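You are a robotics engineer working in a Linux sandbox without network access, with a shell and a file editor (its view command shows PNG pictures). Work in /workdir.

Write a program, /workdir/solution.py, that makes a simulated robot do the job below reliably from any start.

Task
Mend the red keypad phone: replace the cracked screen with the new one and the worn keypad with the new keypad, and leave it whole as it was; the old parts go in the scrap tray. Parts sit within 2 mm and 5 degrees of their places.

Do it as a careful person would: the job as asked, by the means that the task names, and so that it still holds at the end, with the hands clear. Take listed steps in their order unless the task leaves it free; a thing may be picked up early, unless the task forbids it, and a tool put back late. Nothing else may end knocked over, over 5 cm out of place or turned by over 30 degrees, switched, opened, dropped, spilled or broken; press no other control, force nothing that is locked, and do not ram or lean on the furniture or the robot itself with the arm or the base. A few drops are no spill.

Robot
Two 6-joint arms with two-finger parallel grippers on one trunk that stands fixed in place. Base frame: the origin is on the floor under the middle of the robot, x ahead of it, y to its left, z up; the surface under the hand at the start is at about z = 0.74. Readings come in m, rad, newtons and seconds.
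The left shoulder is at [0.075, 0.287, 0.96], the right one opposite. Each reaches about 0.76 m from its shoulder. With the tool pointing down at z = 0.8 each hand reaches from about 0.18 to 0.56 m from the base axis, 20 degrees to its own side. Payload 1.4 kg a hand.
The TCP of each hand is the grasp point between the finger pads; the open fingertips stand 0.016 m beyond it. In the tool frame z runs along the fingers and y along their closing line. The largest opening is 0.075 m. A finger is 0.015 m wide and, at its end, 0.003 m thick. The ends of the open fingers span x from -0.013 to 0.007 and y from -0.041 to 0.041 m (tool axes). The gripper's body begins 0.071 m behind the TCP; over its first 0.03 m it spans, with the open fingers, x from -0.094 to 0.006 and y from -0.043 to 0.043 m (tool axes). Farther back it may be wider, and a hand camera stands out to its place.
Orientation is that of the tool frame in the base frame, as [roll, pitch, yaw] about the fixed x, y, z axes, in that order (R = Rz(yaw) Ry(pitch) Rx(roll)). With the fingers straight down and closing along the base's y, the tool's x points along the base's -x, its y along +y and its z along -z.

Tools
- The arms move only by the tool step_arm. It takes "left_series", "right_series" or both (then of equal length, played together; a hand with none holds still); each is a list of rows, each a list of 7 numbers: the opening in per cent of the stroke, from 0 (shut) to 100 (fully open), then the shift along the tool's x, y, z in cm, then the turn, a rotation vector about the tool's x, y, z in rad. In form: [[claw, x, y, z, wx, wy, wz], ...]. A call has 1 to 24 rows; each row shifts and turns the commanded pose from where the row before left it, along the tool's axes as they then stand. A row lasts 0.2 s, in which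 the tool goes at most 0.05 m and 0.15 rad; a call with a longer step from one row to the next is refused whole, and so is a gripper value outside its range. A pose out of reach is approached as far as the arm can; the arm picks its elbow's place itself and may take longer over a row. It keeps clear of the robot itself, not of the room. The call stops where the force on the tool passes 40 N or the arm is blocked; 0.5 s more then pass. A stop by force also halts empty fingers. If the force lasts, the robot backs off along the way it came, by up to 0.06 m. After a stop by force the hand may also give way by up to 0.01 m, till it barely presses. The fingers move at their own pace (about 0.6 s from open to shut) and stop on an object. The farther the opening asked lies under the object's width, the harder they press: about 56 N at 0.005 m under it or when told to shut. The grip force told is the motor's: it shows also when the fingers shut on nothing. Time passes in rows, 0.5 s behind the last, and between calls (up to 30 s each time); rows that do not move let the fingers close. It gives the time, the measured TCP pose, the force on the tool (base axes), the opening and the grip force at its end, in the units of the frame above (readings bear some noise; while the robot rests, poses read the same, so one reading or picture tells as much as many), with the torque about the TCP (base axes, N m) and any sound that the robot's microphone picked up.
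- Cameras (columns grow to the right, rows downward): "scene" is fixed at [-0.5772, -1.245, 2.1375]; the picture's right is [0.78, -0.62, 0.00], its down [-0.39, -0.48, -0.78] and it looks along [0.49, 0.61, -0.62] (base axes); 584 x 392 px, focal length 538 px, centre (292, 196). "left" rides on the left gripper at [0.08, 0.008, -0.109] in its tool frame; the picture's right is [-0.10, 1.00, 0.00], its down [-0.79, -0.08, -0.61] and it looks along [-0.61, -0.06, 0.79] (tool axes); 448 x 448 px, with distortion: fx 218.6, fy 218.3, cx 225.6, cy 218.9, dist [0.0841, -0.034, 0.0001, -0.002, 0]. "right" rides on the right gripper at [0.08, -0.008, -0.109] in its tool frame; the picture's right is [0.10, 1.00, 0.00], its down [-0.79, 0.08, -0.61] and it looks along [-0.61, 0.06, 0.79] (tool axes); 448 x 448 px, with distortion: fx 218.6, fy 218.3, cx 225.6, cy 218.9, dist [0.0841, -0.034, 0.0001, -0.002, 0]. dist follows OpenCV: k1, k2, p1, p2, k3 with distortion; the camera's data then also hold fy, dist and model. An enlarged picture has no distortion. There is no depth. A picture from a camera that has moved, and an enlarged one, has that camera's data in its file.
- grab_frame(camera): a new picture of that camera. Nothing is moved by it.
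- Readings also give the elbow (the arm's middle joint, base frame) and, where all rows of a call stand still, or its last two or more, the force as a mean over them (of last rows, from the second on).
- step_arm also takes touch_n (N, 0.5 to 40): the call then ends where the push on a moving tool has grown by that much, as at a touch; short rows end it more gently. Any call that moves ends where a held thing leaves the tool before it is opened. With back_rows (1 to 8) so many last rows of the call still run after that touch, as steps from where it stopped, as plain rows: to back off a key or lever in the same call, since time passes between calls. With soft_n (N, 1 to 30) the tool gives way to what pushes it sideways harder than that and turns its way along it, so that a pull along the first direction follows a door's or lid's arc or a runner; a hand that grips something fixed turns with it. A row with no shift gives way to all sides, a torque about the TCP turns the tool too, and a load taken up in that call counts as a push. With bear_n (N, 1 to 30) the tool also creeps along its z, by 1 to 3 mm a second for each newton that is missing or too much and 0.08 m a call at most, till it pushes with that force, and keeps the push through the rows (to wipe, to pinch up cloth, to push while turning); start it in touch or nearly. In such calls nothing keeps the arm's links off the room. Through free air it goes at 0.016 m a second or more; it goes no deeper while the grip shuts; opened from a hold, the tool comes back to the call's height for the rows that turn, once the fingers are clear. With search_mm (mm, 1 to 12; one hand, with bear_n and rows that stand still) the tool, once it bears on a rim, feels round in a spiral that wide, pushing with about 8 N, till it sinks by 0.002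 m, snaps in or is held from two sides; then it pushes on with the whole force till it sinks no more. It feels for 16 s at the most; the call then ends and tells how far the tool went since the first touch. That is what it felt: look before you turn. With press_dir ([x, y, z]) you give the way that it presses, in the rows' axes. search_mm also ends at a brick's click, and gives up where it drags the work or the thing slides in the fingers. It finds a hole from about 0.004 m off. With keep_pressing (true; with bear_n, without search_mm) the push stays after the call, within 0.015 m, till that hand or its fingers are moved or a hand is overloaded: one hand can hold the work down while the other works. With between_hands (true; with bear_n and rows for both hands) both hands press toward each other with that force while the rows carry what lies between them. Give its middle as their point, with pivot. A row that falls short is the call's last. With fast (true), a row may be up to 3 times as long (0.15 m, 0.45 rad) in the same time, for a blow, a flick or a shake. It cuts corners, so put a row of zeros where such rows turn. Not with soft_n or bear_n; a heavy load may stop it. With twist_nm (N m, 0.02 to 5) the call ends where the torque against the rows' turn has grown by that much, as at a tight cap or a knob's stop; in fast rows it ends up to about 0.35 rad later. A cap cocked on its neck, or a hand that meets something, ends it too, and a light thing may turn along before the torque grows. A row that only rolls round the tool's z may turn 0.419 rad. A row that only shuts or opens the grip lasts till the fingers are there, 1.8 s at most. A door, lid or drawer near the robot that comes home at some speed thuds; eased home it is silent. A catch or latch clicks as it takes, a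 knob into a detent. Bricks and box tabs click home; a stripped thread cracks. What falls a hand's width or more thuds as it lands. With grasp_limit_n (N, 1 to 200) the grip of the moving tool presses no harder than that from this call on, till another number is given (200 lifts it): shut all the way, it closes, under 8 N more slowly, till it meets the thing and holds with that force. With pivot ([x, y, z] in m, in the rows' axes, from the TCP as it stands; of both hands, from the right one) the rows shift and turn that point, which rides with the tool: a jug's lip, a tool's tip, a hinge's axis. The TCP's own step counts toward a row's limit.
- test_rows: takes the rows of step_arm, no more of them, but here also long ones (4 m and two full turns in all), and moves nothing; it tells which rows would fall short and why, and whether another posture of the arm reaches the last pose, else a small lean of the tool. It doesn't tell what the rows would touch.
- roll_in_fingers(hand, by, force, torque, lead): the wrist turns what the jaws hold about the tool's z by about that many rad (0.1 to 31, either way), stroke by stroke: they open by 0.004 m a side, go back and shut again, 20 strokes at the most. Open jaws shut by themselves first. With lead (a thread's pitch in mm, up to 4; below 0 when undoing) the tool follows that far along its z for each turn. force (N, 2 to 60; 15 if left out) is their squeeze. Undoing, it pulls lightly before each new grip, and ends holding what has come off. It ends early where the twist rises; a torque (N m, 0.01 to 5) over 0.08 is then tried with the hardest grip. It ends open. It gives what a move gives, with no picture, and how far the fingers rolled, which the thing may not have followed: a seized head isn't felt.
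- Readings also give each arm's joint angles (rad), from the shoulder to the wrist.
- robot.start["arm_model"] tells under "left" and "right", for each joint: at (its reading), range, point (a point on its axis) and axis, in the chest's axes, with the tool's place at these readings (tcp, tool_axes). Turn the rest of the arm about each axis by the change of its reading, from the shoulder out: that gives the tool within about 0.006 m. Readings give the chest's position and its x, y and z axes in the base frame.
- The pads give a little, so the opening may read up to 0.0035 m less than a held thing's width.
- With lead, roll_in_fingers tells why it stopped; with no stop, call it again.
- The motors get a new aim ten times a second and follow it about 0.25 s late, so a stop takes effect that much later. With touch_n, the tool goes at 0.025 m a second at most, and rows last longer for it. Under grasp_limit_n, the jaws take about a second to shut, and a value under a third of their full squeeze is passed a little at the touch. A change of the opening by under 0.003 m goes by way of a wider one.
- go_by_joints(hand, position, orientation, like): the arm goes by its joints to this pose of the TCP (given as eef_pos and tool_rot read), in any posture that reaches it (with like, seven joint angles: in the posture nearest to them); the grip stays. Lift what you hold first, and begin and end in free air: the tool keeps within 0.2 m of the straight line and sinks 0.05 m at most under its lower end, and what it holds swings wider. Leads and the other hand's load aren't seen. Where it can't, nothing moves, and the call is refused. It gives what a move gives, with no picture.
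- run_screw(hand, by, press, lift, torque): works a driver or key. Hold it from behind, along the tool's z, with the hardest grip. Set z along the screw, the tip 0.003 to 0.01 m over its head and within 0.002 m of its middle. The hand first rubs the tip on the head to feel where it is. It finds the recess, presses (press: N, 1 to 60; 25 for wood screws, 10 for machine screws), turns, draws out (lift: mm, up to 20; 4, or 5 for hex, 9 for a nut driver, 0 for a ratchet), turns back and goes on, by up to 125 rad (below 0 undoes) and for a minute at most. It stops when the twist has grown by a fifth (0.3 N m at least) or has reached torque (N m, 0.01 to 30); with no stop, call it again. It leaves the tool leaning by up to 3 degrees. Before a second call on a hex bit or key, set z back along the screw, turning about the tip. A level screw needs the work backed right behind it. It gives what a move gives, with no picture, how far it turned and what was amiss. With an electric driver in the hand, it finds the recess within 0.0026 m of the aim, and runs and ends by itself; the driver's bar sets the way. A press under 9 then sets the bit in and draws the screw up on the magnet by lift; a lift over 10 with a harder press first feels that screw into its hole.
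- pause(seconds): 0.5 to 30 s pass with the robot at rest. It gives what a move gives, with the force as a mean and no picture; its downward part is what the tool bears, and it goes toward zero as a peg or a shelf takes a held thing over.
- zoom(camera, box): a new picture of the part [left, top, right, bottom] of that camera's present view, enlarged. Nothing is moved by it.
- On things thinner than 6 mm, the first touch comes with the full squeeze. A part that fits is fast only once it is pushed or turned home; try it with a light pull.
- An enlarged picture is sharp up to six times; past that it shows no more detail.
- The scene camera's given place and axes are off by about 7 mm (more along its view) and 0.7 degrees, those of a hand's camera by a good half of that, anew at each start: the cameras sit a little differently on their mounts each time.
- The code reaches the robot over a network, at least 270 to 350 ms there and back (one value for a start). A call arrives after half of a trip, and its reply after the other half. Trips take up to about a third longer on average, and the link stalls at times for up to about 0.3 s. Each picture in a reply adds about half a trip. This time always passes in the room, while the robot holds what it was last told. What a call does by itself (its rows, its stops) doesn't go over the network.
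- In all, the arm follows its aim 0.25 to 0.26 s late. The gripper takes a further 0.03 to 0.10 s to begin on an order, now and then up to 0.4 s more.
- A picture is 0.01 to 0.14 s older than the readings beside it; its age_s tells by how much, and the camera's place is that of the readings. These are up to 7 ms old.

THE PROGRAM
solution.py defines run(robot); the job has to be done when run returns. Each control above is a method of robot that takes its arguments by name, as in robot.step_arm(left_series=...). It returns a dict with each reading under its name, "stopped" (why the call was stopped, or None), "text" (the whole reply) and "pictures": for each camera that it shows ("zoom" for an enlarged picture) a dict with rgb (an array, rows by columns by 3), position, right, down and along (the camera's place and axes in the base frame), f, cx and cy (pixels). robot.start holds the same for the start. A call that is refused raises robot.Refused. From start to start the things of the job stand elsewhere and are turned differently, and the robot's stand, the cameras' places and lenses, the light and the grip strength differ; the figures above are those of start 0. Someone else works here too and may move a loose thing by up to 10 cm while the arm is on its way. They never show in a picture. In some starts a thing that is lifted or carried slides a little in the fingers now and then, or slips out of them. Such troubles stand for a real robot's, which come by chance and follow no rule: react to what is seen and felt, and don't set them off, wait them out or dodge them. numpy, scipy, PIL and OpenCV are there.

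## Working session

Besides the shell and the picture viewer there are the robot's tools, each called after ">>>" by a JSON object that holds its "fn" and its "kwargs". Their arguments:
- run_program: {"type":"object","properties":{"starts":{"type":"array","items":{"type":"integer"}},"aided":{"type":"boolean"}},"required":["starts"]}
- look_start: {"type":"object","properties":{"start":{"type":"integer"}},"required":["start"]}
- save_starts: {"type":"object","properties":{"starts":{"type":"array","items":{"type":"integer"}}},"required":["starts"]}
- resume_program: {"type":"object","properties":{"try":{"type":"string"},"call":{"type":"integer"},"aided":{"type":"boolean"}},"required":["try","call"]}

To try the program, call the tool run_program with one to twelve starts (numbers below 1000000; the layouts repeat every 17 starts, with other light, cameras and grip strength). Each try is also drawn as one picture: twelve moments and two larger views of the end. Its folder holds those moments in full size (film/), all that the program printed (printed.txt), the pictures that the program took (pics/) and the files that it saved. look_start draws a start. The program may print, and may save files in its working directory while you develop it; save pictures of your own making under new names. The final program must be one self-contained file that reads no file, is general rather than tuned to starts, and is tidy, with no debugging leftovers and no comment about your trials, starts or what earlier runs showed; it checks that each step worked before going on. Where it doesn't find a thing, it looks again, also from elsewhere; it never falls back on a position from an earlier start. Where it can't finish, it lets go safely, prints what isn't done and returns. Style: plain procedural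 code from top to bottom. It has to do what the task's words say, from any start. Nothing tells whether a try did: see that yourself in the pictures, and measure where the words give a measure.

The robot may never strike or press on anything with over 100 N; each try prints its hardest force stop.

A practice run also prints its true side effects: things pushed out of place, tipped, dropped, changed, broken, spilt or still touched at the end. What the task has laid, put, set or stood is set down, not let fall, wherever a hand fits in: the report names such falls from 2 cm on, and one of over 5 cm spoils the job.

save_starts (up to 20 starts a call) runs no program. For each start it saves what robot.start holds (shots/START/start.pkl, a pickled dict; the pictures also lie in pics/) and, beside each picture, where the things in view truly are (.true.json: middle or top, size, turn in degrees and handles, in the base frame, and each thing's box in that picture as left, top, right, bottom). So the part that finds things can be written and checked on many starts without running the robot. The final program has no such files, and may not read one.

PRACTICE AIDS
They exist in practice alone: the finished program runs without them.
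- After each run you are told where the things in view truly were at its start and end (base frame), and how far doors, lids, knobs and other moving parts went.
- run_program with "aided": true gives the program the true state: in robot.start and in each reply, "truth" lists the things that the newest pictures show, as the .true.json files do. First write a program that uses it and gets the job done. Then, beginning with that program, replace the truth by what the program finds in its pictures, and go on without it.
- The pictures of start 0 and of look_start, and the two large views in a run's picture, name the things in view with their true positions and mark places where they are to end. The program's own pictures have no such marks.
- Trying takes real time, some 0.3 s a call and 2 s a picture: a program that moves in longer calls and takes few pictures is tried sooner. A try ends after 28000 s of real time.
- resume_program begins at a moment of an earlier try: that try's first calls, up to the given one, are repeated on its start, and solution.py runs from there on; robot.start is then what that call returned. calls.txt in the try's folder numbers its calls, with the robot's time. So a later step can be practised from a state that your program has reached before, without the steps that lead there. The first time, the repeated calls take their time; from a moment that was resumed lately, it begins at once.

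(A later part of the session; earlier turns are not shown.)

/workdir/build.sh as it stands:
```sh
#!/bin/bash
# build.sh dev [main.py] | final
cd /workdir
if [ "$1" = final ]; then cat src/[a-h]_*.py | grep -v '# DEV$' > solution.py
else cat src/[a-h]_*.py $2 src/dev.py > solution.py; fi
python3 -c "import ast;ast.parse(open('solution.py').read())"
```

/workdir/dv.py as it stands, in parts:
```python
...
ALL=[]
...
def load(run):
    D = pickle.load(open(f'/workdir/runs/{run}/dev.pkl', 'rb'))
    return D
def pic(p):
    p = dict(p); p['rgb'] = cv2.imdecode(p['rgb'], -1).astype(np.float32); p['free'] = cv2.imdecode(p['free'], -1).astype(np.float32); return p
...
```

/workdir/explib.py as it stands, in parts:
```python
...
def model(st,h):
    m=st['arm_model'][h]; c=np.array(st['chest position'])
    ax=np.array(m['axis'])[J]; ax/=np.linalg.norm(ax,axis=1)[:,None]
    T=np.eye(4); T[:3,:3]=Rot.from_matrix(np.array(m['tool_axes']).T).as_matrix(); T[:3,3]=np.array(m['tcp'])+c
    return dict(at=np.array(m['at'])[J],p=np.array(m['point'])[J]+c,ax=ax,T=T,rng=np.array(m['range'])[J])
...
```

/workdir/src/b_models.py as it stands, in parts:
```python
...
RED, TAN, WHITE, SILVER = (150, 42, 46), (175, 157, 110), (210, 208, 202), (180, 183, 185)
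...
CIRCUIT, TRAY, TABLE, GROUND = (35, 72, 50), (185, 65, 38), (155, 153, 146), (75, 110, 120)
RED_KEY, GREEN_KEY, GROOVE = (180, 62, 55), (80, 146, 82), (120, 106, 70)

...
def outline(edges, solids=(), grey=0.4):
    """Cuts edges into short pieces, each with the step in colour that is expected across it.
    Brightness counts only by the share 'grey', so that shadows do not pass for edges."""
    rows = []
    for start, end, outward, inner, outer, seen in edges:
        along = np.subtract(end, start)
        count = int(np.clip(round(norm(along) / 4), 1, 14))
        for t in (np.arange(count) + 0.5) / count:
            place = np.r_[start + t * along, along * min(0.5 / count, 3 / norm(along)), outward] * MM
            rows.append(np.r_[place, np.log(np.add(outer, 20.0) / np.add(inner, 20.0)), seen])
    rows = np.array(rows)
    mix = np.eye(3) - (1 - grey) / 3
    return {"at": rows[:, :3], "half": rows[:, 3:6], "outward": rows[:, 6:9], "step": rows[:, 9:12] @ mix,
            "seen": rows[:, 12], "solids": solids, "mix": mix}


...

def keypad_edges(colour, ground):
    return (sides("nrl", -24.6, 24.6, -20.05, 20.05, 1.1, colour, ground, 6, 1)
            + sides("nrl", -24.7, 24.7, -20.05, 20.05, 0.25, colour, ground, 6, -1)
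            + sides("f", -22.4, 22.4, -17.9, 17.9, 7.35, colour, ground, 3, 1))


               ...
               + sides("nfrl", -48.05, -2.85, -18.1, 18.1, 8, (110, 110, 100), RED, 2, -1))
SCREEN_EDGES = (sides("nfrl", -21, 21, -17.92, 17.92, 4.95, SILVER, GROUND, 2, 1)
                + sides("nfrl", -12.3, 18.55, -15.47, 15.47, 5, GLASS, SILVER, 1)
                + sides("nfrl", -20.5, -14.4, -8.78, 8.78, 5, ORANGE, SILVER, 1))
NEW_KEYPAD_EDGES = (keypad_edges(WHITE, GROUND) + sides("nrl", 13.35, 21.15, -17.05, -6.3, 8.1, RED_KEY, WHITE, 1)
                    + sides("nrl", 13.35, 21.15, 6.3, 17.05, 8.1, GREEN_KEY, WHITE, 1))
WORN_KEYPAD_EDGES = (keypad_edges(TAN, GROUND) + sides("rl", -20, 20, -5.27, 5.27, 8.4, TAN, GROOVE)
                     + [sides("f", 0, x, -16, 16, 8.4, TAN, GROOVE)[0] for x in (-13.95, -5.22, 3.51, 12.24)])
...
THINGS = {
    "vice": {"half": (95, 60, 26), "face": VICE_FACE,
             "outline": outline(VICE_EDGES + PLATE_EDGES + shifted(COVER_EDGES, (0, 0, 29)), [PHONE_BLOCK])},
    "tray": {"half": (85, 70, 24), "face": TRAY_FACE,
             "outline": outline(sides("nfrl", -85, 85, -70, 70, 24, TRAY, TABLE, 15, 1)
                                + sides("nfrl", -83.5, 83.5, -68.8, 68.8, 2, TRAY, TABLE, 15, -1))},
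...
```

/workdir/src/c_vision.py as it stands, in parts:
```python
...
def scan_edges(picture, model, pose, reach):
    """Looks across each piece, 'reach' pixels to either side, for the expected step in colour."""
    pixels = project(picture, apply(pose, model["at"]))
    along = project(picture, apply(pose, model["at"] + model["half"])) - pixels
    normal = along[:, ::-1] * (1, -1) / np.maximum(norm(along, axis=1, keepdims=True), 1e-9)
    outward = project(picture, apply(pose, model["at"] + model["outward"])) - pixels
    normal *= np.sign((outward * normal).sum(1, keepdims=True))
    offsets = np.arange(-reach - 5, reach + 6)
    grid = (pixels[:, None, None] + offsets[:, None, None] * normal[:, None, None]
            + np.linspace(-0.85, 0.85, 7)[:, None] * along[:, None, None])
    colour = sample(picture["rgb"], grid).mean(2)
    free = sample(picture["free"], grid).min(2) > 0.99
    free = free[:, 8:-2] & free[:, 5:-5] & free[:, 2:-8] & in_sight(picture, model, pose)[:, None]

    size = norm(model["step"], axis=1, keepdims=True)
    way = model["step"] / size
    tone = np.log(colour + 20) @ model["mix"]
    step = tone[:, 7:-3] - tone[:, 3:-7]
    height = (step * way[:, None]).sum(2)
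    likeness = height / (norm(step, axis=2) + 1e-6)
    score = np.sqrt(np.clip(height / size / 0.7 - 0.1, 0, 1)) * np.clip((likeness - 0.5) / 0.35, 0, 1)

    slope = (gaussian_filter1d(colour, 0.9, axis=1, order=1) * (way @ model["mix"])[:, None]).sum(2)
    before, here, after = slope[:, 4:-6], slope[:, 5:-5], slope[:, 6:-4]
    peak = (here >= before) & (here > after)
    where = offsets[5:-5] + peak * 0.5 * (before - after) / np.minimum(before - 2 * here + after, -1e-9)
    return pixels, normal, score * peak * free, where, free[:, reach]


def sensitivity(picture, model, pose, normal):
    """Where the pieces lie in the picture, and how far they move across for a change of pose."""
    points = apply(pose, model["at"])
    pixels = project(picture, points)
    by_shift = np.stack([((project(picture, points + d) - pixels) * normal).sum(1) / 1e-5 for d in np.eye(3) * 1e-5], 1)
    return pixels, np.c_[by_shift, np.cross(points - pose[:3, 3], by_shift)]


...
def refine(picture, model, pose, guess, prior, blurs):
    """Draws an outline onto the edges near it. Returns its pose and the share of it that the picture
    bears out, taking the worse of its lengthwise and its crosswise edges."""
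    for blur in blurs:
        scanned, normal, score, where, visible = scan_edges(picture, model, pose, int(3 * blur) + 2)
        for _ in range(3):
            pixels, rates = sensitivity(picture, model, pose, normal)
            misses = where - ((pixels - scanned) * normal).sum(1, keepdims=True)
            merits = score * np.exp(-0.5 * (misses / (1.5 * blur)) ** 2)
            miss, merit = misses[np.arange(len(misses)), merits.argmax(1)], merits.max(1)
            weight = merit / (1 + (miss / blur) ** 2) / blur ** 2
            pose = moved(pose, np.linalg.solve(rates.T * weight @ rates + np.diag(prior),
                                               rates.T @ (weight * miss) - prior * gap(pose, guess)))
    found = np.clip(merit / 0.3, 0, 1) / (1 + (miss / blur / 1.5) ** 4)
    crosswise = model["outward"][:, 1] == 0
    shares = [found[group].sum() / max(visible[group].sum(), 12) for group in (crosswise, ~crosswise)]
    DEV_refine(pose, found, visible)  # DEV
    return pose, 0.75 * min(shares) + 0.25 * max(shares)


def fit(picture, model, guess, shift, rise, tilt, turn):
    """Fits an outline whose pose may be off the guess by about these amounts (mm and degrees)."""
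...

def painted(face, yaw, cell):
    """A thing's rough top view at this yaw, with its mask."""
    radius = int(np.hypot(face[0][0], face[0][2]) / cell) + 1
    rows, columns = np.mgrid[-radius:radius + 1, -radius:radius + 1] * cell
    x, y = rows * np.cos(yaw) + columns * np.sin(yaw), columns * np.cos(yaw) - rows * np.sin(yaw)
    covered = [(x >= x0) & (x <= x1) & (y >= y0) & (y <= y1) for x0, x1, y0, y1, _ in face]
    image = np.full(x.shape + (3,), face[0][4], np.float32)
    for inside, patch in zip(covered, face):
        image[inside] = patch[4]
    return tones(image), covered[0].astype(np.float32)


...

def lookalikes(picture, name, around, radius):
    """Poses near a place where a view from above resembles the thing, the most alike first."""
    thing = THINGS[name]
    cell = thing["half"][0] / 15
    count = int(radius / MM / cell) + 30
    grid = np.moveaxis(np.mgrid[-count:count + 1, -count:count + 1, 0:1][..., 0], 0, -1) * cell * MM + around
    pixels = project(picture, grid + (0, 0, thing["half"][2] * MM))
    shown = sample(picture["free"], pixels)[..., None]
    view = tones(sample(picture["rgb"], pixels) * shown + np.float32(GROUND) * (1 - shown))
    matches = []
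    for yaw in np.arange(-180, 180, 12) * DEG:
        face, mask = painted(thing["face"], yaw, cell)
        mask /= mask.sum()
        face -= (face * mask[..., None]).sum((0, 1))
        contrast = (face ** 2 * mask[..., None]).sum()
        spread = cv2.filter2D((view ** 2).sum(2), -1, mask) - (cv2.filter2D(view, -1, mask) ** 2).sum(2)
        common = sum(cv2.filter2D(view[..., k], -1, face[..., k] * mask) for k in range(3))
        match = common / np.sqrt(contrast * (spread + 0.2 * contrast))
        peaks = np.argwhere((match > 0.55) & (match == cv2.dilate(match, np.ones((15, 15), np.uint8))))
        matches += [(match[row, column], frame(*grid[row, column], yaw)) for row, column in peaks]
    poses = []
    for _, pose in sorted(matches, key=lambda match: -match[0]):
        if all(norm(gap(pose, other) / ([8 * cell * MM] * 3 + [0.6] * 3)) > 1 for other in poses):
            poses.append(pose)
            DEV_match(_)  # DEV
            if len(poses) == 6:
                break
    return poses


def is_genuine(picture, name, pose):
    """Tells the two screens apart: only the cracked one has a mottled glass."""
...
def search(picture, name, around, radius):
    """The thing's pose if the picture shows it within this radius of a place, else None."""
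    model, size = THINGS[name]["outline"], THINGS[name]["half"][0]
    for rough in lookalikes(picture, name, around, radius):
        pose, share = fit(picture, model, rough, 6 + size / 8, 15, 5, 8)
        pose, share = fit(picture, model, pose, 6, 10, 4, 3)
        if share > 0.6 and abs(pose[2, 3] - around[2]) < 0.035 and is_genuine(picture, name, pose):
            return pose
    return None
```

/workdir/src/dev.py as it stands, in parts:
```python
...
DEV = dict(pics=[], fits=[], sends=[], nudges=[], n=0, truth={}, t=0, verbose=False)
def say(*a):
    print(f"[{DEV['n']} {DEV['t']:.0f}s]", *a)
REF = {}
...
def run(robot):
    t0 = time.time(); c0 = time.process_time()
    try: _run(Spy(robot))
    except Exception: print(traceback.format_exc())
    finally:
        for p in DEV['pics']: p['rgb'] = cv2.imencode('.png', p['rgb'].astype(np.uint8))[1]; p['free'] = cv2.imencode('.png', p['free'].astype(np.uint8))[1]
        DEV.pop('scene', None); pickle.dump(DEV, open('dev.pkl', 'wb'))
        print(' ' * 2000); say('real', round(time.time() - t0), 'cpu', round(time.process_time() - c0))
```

>>> {"fn": "run_program", "kwargs": {"starts": [13,12,0], "aided": true}}

```text
start 13: the program ran to its end; ended at 14 s after 8 calls; force stops 0; side effects: none; picture: runs/009_start13/film.png
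truly, at the start (base frame, m): new screen middle [0.407, -0.269, 0.755], turned -80.0 degrees; new keypad middle [0.32, -0.284, 0.757], turned -80.0 degrees; keypad phone body middle [0.355, -0.04, 0.766], turned -90.0 degrees; red front cover middle [0.355, -0.04, 0.773], turned -90.0 degrees; cracked screen middle [0.38, -0.04, 0.772], turned -90.0 degrees; worn keypad middle [0.329, -0.04, 0.773], turned -90.0 degrees; mend scrap top [0.341, 0.273, 0.744], turned -107.0 degrees; phone vice middle [0.355, -0.04, 0.753], turned -90.0 degrees; scrap tray middle [0.341, 0.273, 0.752], turned -107.0 degrees; spares board middle [0.359, -0.277, 0.746], turned -80.0 degrees; leaflet middle [0.618, -0.063, 0.873], turned -95.0 degrees; green cloth middle [0.615, 0.288, 0.757], its own corners [[0.62, 0.396, 0.741], [0.656, 0.274, 0.748], [0.607, 0.235, 0.783], [0.536, 0.371, 0.741]], 35% lying open
truly, at the end (base frame, m): new screen middle [0.407, -0.269, 0.755], turned -80.0 degrees; new keypad middle [0.32, -0.284, 0.757], turned -80.0 degrees; keypad phone body middle [0.355, -0.04, 0.766], turned -90.0 degrees; red front cover middle [0.355, -0.04, 0.773], turned -90.0 degrees; cracked screen middle [0.38, -0.04, 0.772], turned -90.0 degrees; worn keypad middle [0.329, -0.04, 0.773], turned -90.0 degrees; mend scrap top [0.341, 0.273, 0.744], turned -107.0 degrees; scrap tray middle [0.341, 0.273, 0.752], turned -107.0 degrees; green cloth middle [0.615, 0.288, 0.757], its own corners [[0.62, 0.396, 0.741], [0.656, 0.274, 0.748], [0.607, 0.235, 0.783], [0.536, 0.371, 0.741]], 35% lying open; spares board middle [0.359, -0.277, 0.746], turned -80.0 degrees; phone vice middle [0.355, -0.04, 0.753], turned -90.0 degrees; leaflet middle [0.618, -0.063, 0.873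], turned -95.0 degrees
Traceback (most recent call last):
  File "solution.py", line 954, in run
    try: _run(Spy(robot))
         ~~~~^^^^^^^^^^^^
  File "solution.py", line 894, in run
    DEV['tag'] = 'survey'; survey(job); vice = job['places']['vice']
                           ~~~~~~^^^^^
  File "solution.py", line 730, in survey
    raise RuntimeError("the %s camera does not make out its fingers" % hand["side"])
RuntimeError: the left camera does not make out its fingers

                                                                                                                                                                                                                                                                                                                                                                                                                                                                                                                                                                                                                                                                                                                                                                                                                                                                                                                                                                                                                                                                                                                                                                                                                                                                                                                                                                                                                                                                                                                                                                                                                                                                                                                                                                                                                                                                                                                                                                                           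                                                                                     
[8 14s] real 13 cpu 1

start 12: the program ran to its end; ended at 13 s after 8 calls; force stops 0; side effects: none; picture: runs/009_start12/film.png
truly, at the start (base frame, m): new screen middle [0.438, -0.082, 0.755], turned -106.0 degrees; new keypad middle [0.354, -0.058, 0.757], turned -106.0 degrees; keypad phone body middle [0.455, 0.11, 0.766], turned -90.0 degrees; red front cover middle [0.455, 0.11, 0.773], turned -90.0 degrees; cracked screen middle [0.481, 0.11, 0.772], turned -90.0 degrees; worn keypad middle [0.43, 0.11, 0.773], turned -90.0 degrees; mend scrap top [0.458, 0.386, 0.744], turned -91.0 degrees; spares board middle [0.392, -0.069, 0.746], turned -106.0 degrees; phone vice middle [0.455, 0.11, 0.753], turned -90.0 degrees; scrap tray middle [0.458, 0.386, 0.752], turned -91.0 degrees; leaflet middle [0.691, 0.101, 0.873], turned -85.0 degrees
truly, at the end (base frame, m): new screen middle [0.438, -0.082, 0.755], turned -106.0 degrees; new keypad middle [0.354, -0.058, 0.757], turned -106.0 degrees; keypad phone body middle [0.455, 0.11, 0.766], turned -90.0 degrees; red front cover middle [0.455, 0.11, 0.773], turned -90.0 degrees; cracked screen middle [0.481, 0.11, 0.772], turned -90.0 degrees; worn keypad middle [0.43, 0.11, 0.773], turned -90.0 degrees; mend scrap top [0.458, 0.386, 0.744], turned -91.0 degrees; scrap tray middle [0.458, 0.386, 0.752], turned -91.0 degrees; spares board middle [0.392, -0.069, 0.746], turned -106.0 degrees; phone vice middle [0.455, 0.11, 0.753], turned -90.0 degrees; green cloth middle [0.715, 0.438, 0.757], its own corners [[0.72, 0.546, 0.741], [0.756, 0.424, 0.748], [0.707, 0.385, 0.783], [0.636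, 0.521, 0.741]], 35% lying open; leaflet middle [0.691, 0.101, 0.873], turned -85.0 degrees
Traceback (most recent call last):
  File "solution.py", line 954, in run
    try: _run(Spy(robot))
         ~~~~^^^^^^^^^^^^
  File "solution.py", line 894, in run
    DEV['tag'] = 'survey'; survey(job); vice = job['places']['vice']
                           ~~~~~~^^^^^
  File "solution.py", line 730, in survey
    raise RuntimeError("the %s camera does not make out its fingers" % hand["side"])
RuntimeError: the left camera does not make out its fingers

                                                                                                                                                                                                                                                                                                                                                                                                                                                                                                                                                                                                                                                                                                                                                                                                                                                                                                                                                                                                                                                                                                                                                                                                                                                                                                                                                                                                                                                                                                                                                                                                                                                                                                                                                                                                                                                                                                                      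                                                                                                                                                          
[8 13s] real 15 cpu 1

start 0: the program ran to its end; ended at 15 s after 8 calls; force stops 0; side effects: none; picture: runs/009_start0/film.png
truly, at the start (base frame, m): new screen middle [0.494, -0.19, 0.755], turned -90.0 degrees; new keypad middle [0.406, -0.189, 0.757], turned -90.0 degrees; keypad phone body middle [0.405, 0.01, 0.766], turned -90.0 degrees; red front cover middle [0.405, 0.01, 0.773], turned -90.0 degrees; cracked screen middle [0.431, 0.01, 0.772], turned -90.0 degrees; worn keypad middle [0.38, 0.01, 0.773], turned -90.0 degrees; mend scrap top [0.393, 0.292, 0.744], turned -67.0 degrees; spares board middle [0.446, -0.189, 0.746], turned -90.0 degrees; phone vice middle [0.405, 0.01, 0.753], turned -90.0 degrees; scrap tray middle [0.393, 0.292, 0.752], turned -67.0 degrees
truly, at the end (base frame, m): new screen middle [0.494, -0.19, 0.755], turned -90.0 degrees; new keypad middle [0.406, -0.189, 0.757], turned -90.0 degrees; keypad phone body middle [0.405, 0.01, 0.766], turned -90.0 degrees; red front cover middle [0.405, 0.01, 0.773], turned -90.0 degrees; cracked screen middle [0.431, 0.01, 0.772], turned -90.0 degrees; worn keypad middle [0.38, 0.01, 0.773], turned -90.0 degrees; mend scrap top [0.393, 0.292, 0.744], turned -67.0 degrees; scrap tray middle [0.393, 0.292, 0.752], turned -67.0 degrees; spares board middle [0.446, -0.189, 0.746], turned -90.0 degrees; phone vice middle [0.405, 0.01, 0.753], turned -90.0 degrees; green cloth middle [0.665, 0.338, 0.757], its own corners [[0.67, 0.446, 0.741], [0.706, 0.324, 0.748], [0.657, 0.285, 0.783], [0.586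, 0.421, 0.741]], 35% lying open
Traceback (most recent call last):
  File "solution.py", line 954, in run
    try: _run(Spy(robot))
         ~~~~^^^^^^^^^^^^
  File "solution.py", line 894, in run
    DEV['tag'] = 'survey'; survey(job); vice = job['places']['vice']
                           ~~~~~~^^^^^
  File "solution.py", line 730, in survey
    raise RuntimeError("the %s camera does not make out its fingers" % hand["side"])
RuntimeError: the left camera does not make out its fingers

                                                                                                                                                                                                                                                                                                                                                                                                                                                                                                                                                                                                                                                                                                                                                                                                                                                                                                                                                                                                                                                                                                                                                                                                                                                                                                                                                                                                                                                                                                                                                                                                                                                                                                                                                                                                                                                                                                                                                                                  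                                                                                              
[8 14s] real 15 cpu 1
```

```bash
cd /workdir; python3 - <<'E'
s=open('src/c_vision.py').read()
s=s.replace('''    shares = [found[group].sum() / max(visible[group].sum(), 12) for group in (crosswise, ~crosswise)]''','''    shares = [found[group].sum() / max(visible[group].sum(), min(12, group.sum() / 2))
              for group in (crosswise, ~crosswise)]''')
open('src/c_vision.py','w').write(s)
s=open('src/dev.py').read()
s=s.replace('''    print(f"[{DEV['n']} {DEV['t']:.0f}s]", *a)''','''    with open('log.txt', 'a') as f: _print(f"[{DEV['n']} {DEV['t']:.0f}s]", *a, file=f)
_print = print
def print(*a): say('PRINT', *a); _print(*a)''')
s=s.replace("except Exception: print(traceback.format_exc())","except Exception as e: say(traceback.format_exc()); _print('EXC', repr(e))")
s=s.replace("print(' ' * 2000); say(","say(")
open('src/dev.py','w').write(s)
E
sed -i 's/printed.txt/log.txt/' pr; ./build.sh dev x2.py && echo ok
```

```text
ok
```

>>> {"fn": "run_program", "kwargs": {"starts": [13], "aided": true}}

```text
start 13: the program ran to its end; ended at 105 s after 55 calls; force stops 0; side effects: none; picture: runs/010_start13/film.png
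truly, at the start (base frame, m): new screen middle [0.407, -0.269, 0.755], turned -80.0 degrees; new keypad middle [0.32, -0.284, 0.757], turned -80.0 degrees; keypad phone body middle [0.355, -0.04, 0.766], turned -90.0 degrees; red front cover middle [0.355, -0.04, 0.773], turned -90.0 degrees; cracked screen middle [0.38, -0.04, 0.772], turned -90.0 degrees; worn keypad middle [0.329, -0.04, 0.773], turned -90.0 degrees; mend scrap top [0.341, 0.273, 0.744], turned -107.0 degrees; phone vice middle [0.355, -0.04, 0.753], turned -90.0 degrees; scrap tray middle [0.341, 0.273, 0.752], turned -107.0 degrees; spares board middle [0.359, -0.277, 0.746], turned -80.0 degrees; leaflet middle [0.618, -0.063, 0.873], turned -95.0 degrees; green cloth middle [0.615, 0.288, 0.757], its own corners [[0.62, 0.396, 0.741], [0.656, 0.274, 0.748], [0.607, 0.235, 0.783], [0.536, 0.371, 0.741]], 35% lying open
truly, at the end (base frame, m): new screen middle [0.407, -0.269, 0.755], turned -80.0 degrees; new keypad middle [0.32, -0.284, 0.757], turned -80.0 degrees; keypad phone body middle [0.355, -0.04, 0.766], turned -90.0 degrees; red front cover middle [0.339, 0.059, 0.744], turned -90.0 degrees; cracked screen middle [0.38, -0.04, 0.772], turned -90.0 degrees; worn keypad middle [0.352, 0.277, 0.748], turned -107.0 degrees; mend scrap top [0.341, 0.273, 0.744], turned -107.0 degrees; scrap tray middle [0.341, 0.273, 0.752], turned -107.0 degrees; spares board middle [0.359, -0.277, 0.746], turned -80.0 degrees; green cloth middle [0.615, 0.288, 0.757], its own corners [[0.62, 0.396, 0.741], [0.656, 0.274, 0.748], [0.607, 0.235, 0.783], [0.536, 0.371, 0.741]], 35% lying open; phone vice middle [0.355, -0.04, 0.753], turned -90.0 degrees; orange cloth middle [0.619, -0.371,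 0.757], its own corners [[0.601, -0.398, 0.741], [0.632, -0.461, 0.741], [0.639, -0.432, 0.767], [0.612, -0.385, 0.8]], 16% lying open; leaflet middle [0.618, -0.063, 0.873], turned -95.0 degrees
EXC RuntimeError('the worn keypad is not where it was')
```

```bash
cd /workdir; ./pr 010_start13 | grep '^\[' | tail -34; python3 dv.py 010_start13 4 1 "worn keypad"
```

```text
[6 12s] look_around vice right [420.  -1. 740.] 0.225 [-61.2 -25.7   7.6  48.3 -35.2  20.4]
[8 16s] look_around vice right [358.8 -26.7 740. ] 0.12 [ -0.4  -1.4   4.7  23.1 -53.3  15. ]
[11 26s] look_around vice left [353.7 -30.2 740. ] 0.12 [  3.8 -27.6   5.9 -28.  -57.7   4.3]
[11 26s] choose cover left 10.0
[13 29s] phone 0.87 [ -1.3  -2.2  -0.3 -10.1   2.4  -6.4]
[14 29s] sight cover 1.0 [ 0.   0.1 -0.1  2.4 -8.6  0.3]
[16 33s] sight cover 1.0 [-0.1 -0.3 -0.2 -1.3  3.9 -1.7]
[18 36s] sight cover 1.0 [-0.1 -0.4  0.3  0.4 -3.  -0.2]
[18 36s]    miss [-0.1 -0.6 -1.2 -0.2 -0.4 -3.2]
[20 39s] sight cover 1.0 [ 0.1 -0.1 -0.2 -0.8  0.4 -0.2]
[20 39s]    miss [ 0.1 -0.5 -0.4  0.2  0.9 -3.2]
[23 45s] REPLY step_arm ['heard: pop'] None
[24 45s] held cover 1.01 [0.  0.3 0.1 0.  1.6 1. ]
[24 45s] picked cover 0.0468
[30 59s] sight cover 0.99 [  0.6   0.3  -0.3  18.7 -14.4  -3.1]
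[32 64s] look_around tray left [400.  249.8 740. ] 0.21500000000000002 [ -54.9   54.2    1.6   51.8    8.9 -266.5]
[32 64s] choose worn keypad left 10.0
[34 69s] phone 0.98 [0.2 0.7 0.4 0.9 2.2 0.8]
[35 69s] sight worn keypad 0.97 [-0.3  0.   0.6  9.2  8.3  3. ]
[37 72s] sight worn keypad 0.97 [ 0.5  0.2 -0.4 -4.2  1.8  1.7]
[39 76s] sight worn keypad 0.97 [ 0.3  0.3 -0.  -1.5  1.8 -1.7]
[39 76s]    miss [-0.2  2.3 -1.6  2.9  5.1 -2.4]
[41 78s] sight worn keypad 0.96 [ 0.6  0.7 -0.   3.7 -3.3  1.8]
[41 78s]    miss [-0.5  1.8 -1.4  1.7  6.1 -1.8]
[43 81s] sight worn keypad 0.97 [-0.  -0.1 -0.3 -2.1 -0.6 -1. ]
[43 81s]    miss [ 0.1 -0.1 -0.1 -6.9  5.4 -3.8]
[47 86s] held worn keypad 0.88 [ 0.1 -0.1  0.2 -2.6 -0.9 -1.7]
[47 86s] picked worn keypad 0.0348
[49 93s] sight tray 0.9 [  1.1   0.9  -6.   25.4 -10.7  -8.9]
[54 104s] sight worn keypad 0.5 [0.4 2.1 2.5 3.6 0.7 3.4]
[55 104s] look_around worn keypad left [356.1 301.4 739.7] 0.0945 None
[55 104s] Traceback (most recent call last):
[55 104s] real 99 cpu 8
```

View /workdir/o.png

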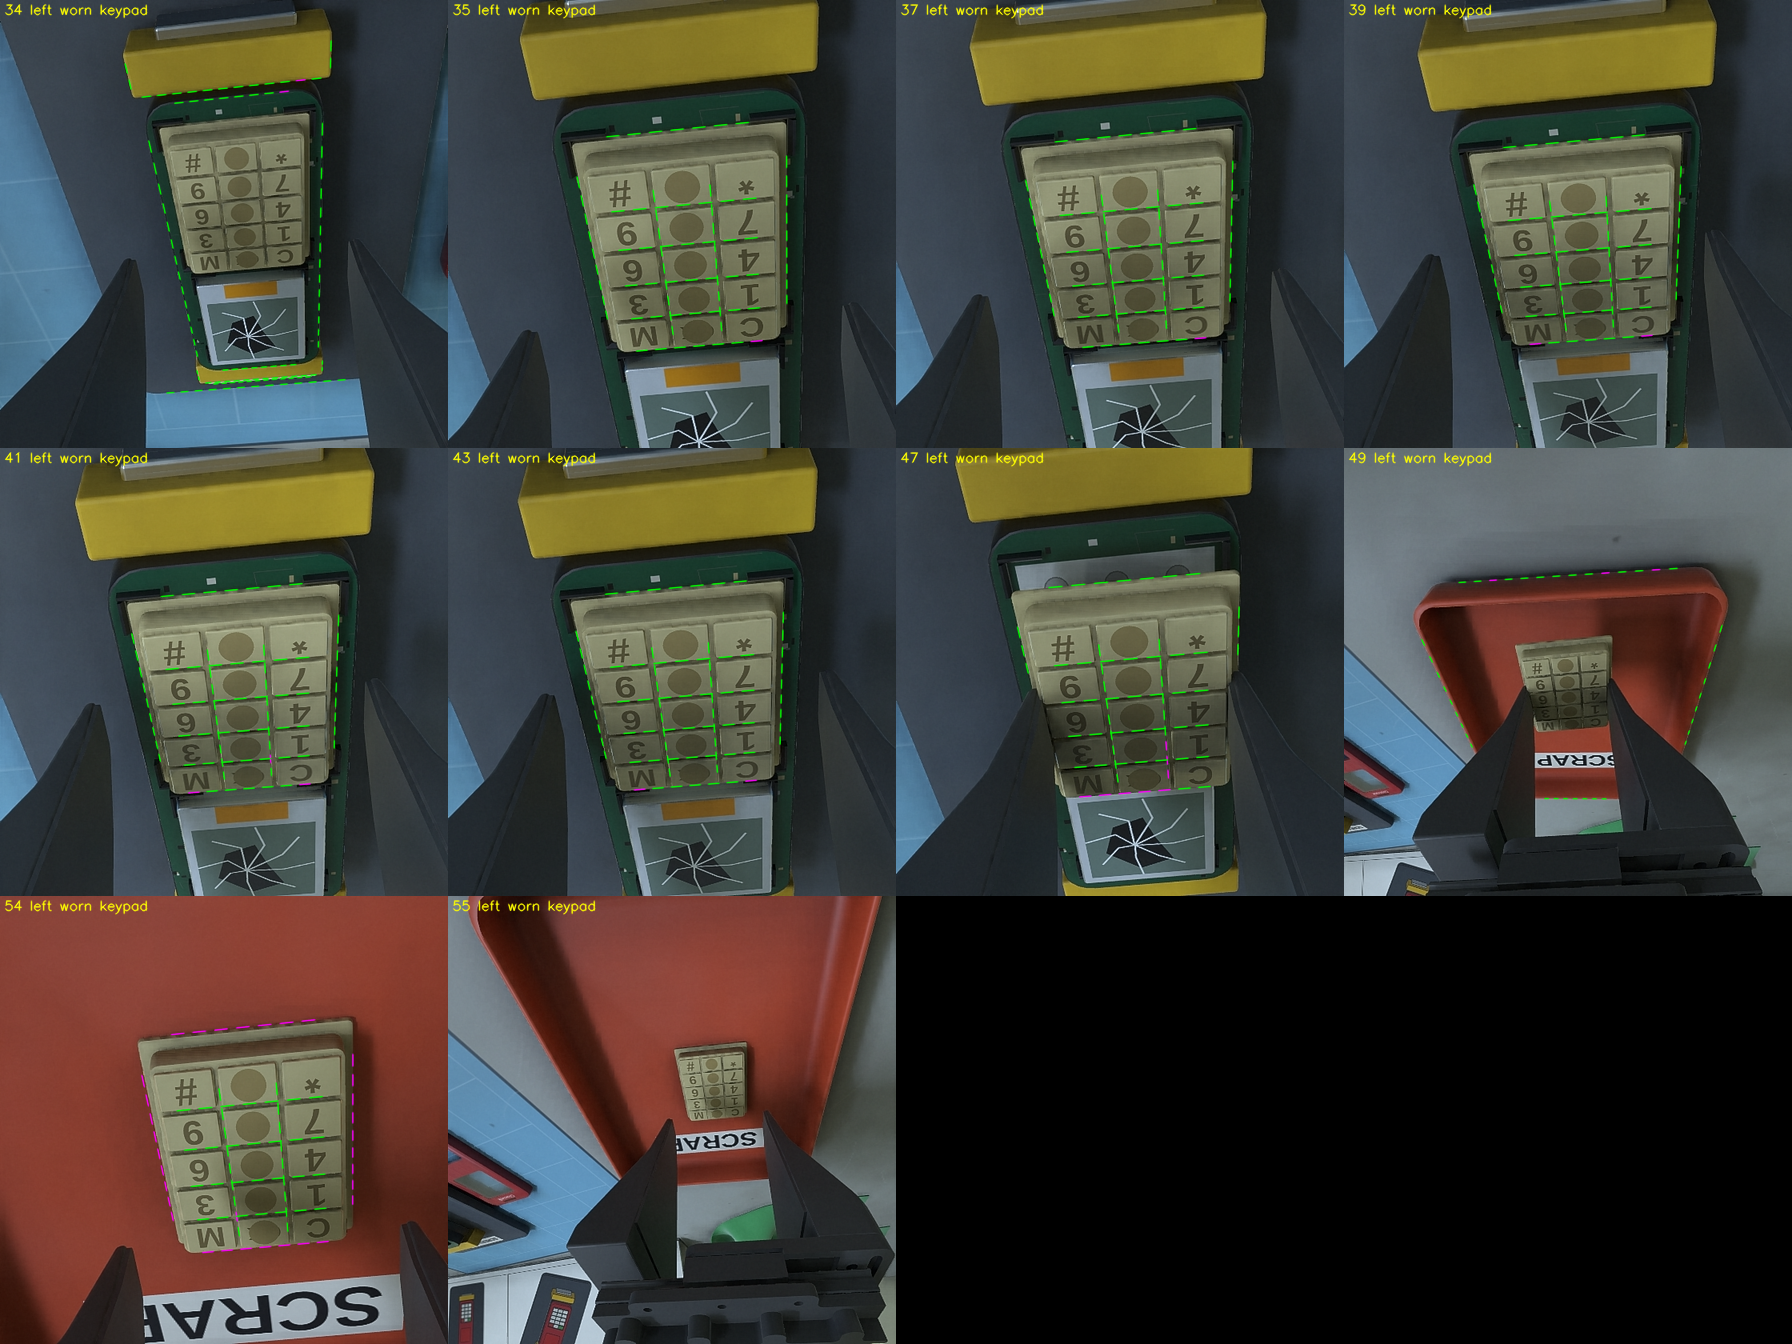

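```bash
cd /workdir; cat > ed.py <<'E'
def sub(f,*pairs):
    s=open(f).read()
    for a,b in zip(pairs[::2],pairs[1::2]):
        assert a in s,(f,a)
        s=s.replace(a,b)
    open(f,'w').write(s)
def between(f,a,b,new):
    s=open(f).read(); i=s.index(a); j=s.index(b,i+1) if b else len(s)
    open(f,'w').write(s[:i]+new+s[j:])
E
python3 - <<'E'
from ed import *
sub('src/b_models.py',
'''RED_KEY, GREEN_KEY, GROOVE =''','''GROUNDS = (GROUND, TABLE, TRAY)  # what a loose part may be seen against
RED_KEY, GREEN_KEY, GROOVE =''',
'''            rows.append(np.r_[place, np.log(np.add(outer, 20.0) / np.add(inner, 20.0)), seen])''',
'''            steps = np.log((np.broadcast_to(outer, (3, 3)) + 20.0) / np.add(inner, 20.0))
            rows.append(np.r_[place, seen, steps.ravel()])''',
'''"step": rows[:, 9:12] @ mix,
            "seen": rows[:, 12], "solids"''','''"seen": rows[:, 9],
            "steps": rows[:, 10:].reshape(-1, 3, 3) @ mix, "solids"''',
'keypad_edges(colour, ground)','keypad_edges(colour)','colour, ground,','colour, GROUNDS,','keypad_edges(WHITE, GROUND)','keypad_edges(WHITE)','keypad_edges(TAN, GROUND)','keypad_edges(TAN)',
'SILVER, GROUND, 2, 1','SILVER, GROUNDS, 2, 1')
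between('src/c_vision.py','    size = norm(model["step"]','def sensitivity','''    size = norm(model["steps"], axis=2, keepdims=True)
    ways = model["steps"] / size
    tone = (np.log(colour + 20) @ model["mix"]).swapaxes(1, 2)
    step = tone[..., 7:-3] - tone[..., 3:-7]
    height = ways @ step
    likeness = height / (norm(step, axis=1, keepdims=True) + 1e-6)
    score = np.sqrt(np.clip(height / size / 0.7 - 0.1, 0, 1)) * np.clip((likeness - 0.5) / 0.35, 0, 1)

    slope = ways @ model["mix"] @ gaussian_filter1d(colour, 0.9, axis=1, order=1).swapaxes(1, 2)
    before, here, after = slope[..., 4:-6], slope[..., 5:-5], slope[..., 6:-4]
    peak = (here >= before) & (here > after)
    where = offsets[5:-5] + peak * 0.5 * (before - after) / np.minimum(before - 2 * here + after, -1e-9)
    score = score * peak * [[1], [0.6], [0.6]]
    where = np.take_along_axis(where, score.argmax(1)[:, None], 1)[:, 0]
    return pixels, normal, score.max(1) * free, where, free[:, reach]


''')
sub('src/c_vision.py','def painted(face, yaw, cell):','def painted(face, ground, yaw, cell):',
'''    image = np.full(x.shape + (3,), face[0][4], np.float32)
    for inside, patch in zip(covered, face):
        image[inside] = patch[4]''','''    colours = [ground if patch[4] == GROUND else patch[4] for patch in face]
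    image = np.full(x.shape + (3,), colours[0], np.float32)
    for inside, colour in zip(covered, colours):
        image[inside] = colour''','def lookalikes(picture, name, around, radius):','def lookalikes(picture, name, ground, around, radius):','painted(thing["face"], yaw, cell)','painted(thing["face"], ground, yaw, cell)')
between('src/c_vision.py','    for rough in lookalikes','    return None','''    for ground in GROUNDS if "seat" in THINGS[name] else GROUNDS[:1]:
        for rough in lookalikes(picture, name, ground, around, radius):
            pose, share = fit(picture, model, rough, 6 + size / 8, 15, 5, 8)
            pose, share = fit(picture, model, pose, 6, 10, 4, 3)
            if share > 0.6 and abs(pose[2, 3] - around[2]) < 0.035 and is_genuine(picture, name, pose):
                return pose
''')
E
./build.sh dev x2.py && cat > t18.py <<'E'
from ba2 import *
import time
D=load('010_start13'); p=pic(D['pics'][-1]); t=time.time()
print(search(p,'worn keypad',np.array([.356,.301,.74]),0.09),MATCH,[round(float(a['share']),2) for a in ALL],time.time()-t)
E
python3 t18.py
```

```text
[[ 0.96  0.27 -0.03  0.36]
 [-0.27  0.96 -0.06  0.3 ]
 [ 0.02  0.06  1.    0.74]
 [ 0.    0.    0.    1.  ]] [0.615, 0.615, 0.591, 0.591, 0.753, 0.753] [0.22, 0.24, 0.31, 0.32, 0.23, 0.27, 0.23, 0.24, 0.73, 0.73] 2.545485019683838
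```

>>> {"fn": "run_program", "kwargs": {"starts": [13,12], "aided": true}}

```text
start 13: the program ran to its end; ended at 370 s after 219 calls; force stops 0; side effects: mend cover is still touched; picture: runs/011_start13/film.png
truly, at the start (base frame, m): new screen middle [0.407, -0.269, 0.755], turned -80.0 degrees; new keypad middle [0.32, -0.284, 0.757], turned -80.0 degrees; keypad phone body middle [0.355, -0.04, 0.766], turned -90.0 degrees; red front cover middle [0.355, -0.04, 0.773], turned -90.0 degrees; cracked screen middle [0.38, -0.04, 0.772], turned -90.0 degrees; worn keypad middle [0.329, -0.04, 0.773], turned -90.0 degrees; mend scrap top [0.341, 0.273, 0.744], turned -107.0 degrees; phone vice middle [0.355, -0.04, 0.753], turned -90.0 degrees; scrap tray middle [0.341, 0.273, 0.752], turned -107.0 degrees; spares board middle [0.359, -0.277, 0.746], turned -80.0 degrees; leaflet middle [0.618, -0.063, 0.873], turned -95.0 degrees; green cloth middle [0.615, 0.288, 0.757], its own corners [[0.62, 0.396, 0.741], [0.656, 0.274, 0.748], [0.607, 0.235, 0.783], [0.536, 0.371, 0.741]], 35% lying open
truly, at the end (base frame, m): new screen middle [0.381, -0.04, 0.772], turned -90.0 degrees; new keypad middle [0.358, -0.035, 0.778], turned -86.0 degrees; keypad phone body middle [0.355, -0.04, 0.766], turned -90.0 degrees; red front cover middle [0.356, -0.04, 0.792], turned -90.0 degrees; cracked screen middle [0.298, 0.295, 0.746], turned -107.0 degrees; worn keypad middle [0.352, 0.28, 0.748], turned -107.0 degrees; mend scrap top [0.343, 0.278, 0.744], turned -108.0 degrees; phone vice middle [0.355, -0.04, 0.753], turned -90.0 degrees; spares board middle [0.359, -0.277, 0.746], turned -80.0 degrees; leaflet middle [0.618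, -0.063, 0.873], turned -95.0 degrees; scrap tray middle [0.343, 0.278, 0.752], turned -108.0 degrees; orange cloth middle [0.619, -0.371, 0.757], its own corners [[0.601, -0.398, 0.741], [0.632, -0.461, 0.741], [0.639, -0.432, 0.767], [0.612, -0.385, 0.8]], 16% lying open; green cloth middle [0.615, 0.288, 0.757], its own corners [[0.62, 0.396, 0.741], [0.656, 0.274, 0.748], [0.607, 0.235, 0.783], [0.536, 0.371, 0.741]], 35% lying open
EXC RuntimeError('the phone cannot be made out')

start 12: the program ran to its end; ended at 385 s after 229 calls; force stops 0; side effects: mend cover is still touched; picture: runs/011_start12/film.png
truly, at the start (base frame, m): new screen middle [0.438, -0.082, 0.755], turned -106.0 degrees; new keypad middle [0.354, -0.058, 0.757], turned -106.0 degrees; keypad phone body middle [0.455, 0.11, 0.766], turned -90.0 degrees; red front cover middle [0.455, 0.11, 0.773], turned -90.0 degrees; cracked screen middle [0.481, 0.11, 0.772], turned -90.0 degrees; worn keypad middle [0.43, 0.11, 0.773], turned -90.0 degrees; mend scrap top [0.458, 0.386, 0.744], turned -91.0 degrees; spares board middle [0.392, -0.069, 0.746], turned -106.0 degrees; phone vice middle [0.455, 0.11, 0.753], turned -90.0 degrees; scrap tray middle [0.458, 0.386, 0.752], turned -91.0 degrees; leaflet middle [0.691, 0.101, 0.873], turned -85.0 degrees
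truly, at the end (base frame, m): new screen middle [0.481, 0.11, 0.772], turned -90.0 degrees; new keypad middle [0.454, 0.109, 0.777], turned -90.0 degrees; keypad phone body middle [0.455, 0.11, 0.766], turned -90.0 degrees; red front cover middle [0.455, 0.114, 0.79], turned -90.0 degrees; cracked screen middle [0.412, 0.389, 0.746], turned -91.0 degrees; worn keypad middle [0.468, 0.388, 0.748], turned -91.0 degrees; mend scrap top [0.459, 0.386, 0.744], turned -91.0 degrees; phone vice middle [0.455, 0.11, 0.753], turned -90.0 degrees; spares board middle [0.392, -0.069, 0.746], turned -106.0 degrees; leaflet middle [0.691, 0.101, 0.873], turned -85.0 degrees; scrap tray middle [0.459, 0.386, 0.752], turned -91.0 degrees; green cloth middle [0.715, 0.438, 0.757], its own corners [[0.72, 0.546, 0.741], [0.756, 0.424, 0.748], [0.707, 0.385, 0.783], [0.636, 0.521, 0.741]], 35% lying open; orange cloth middle [0.719, -0.221, 0.757], its own corners [[0.702, -0.248, 0.741], [0.732, -0.311, 0.741], [0.739, -0.282, 0.767], [0.712, -0.235, 0.8]], 16% lying open
EXC RuntimeError('the phone cannot be made out')
```

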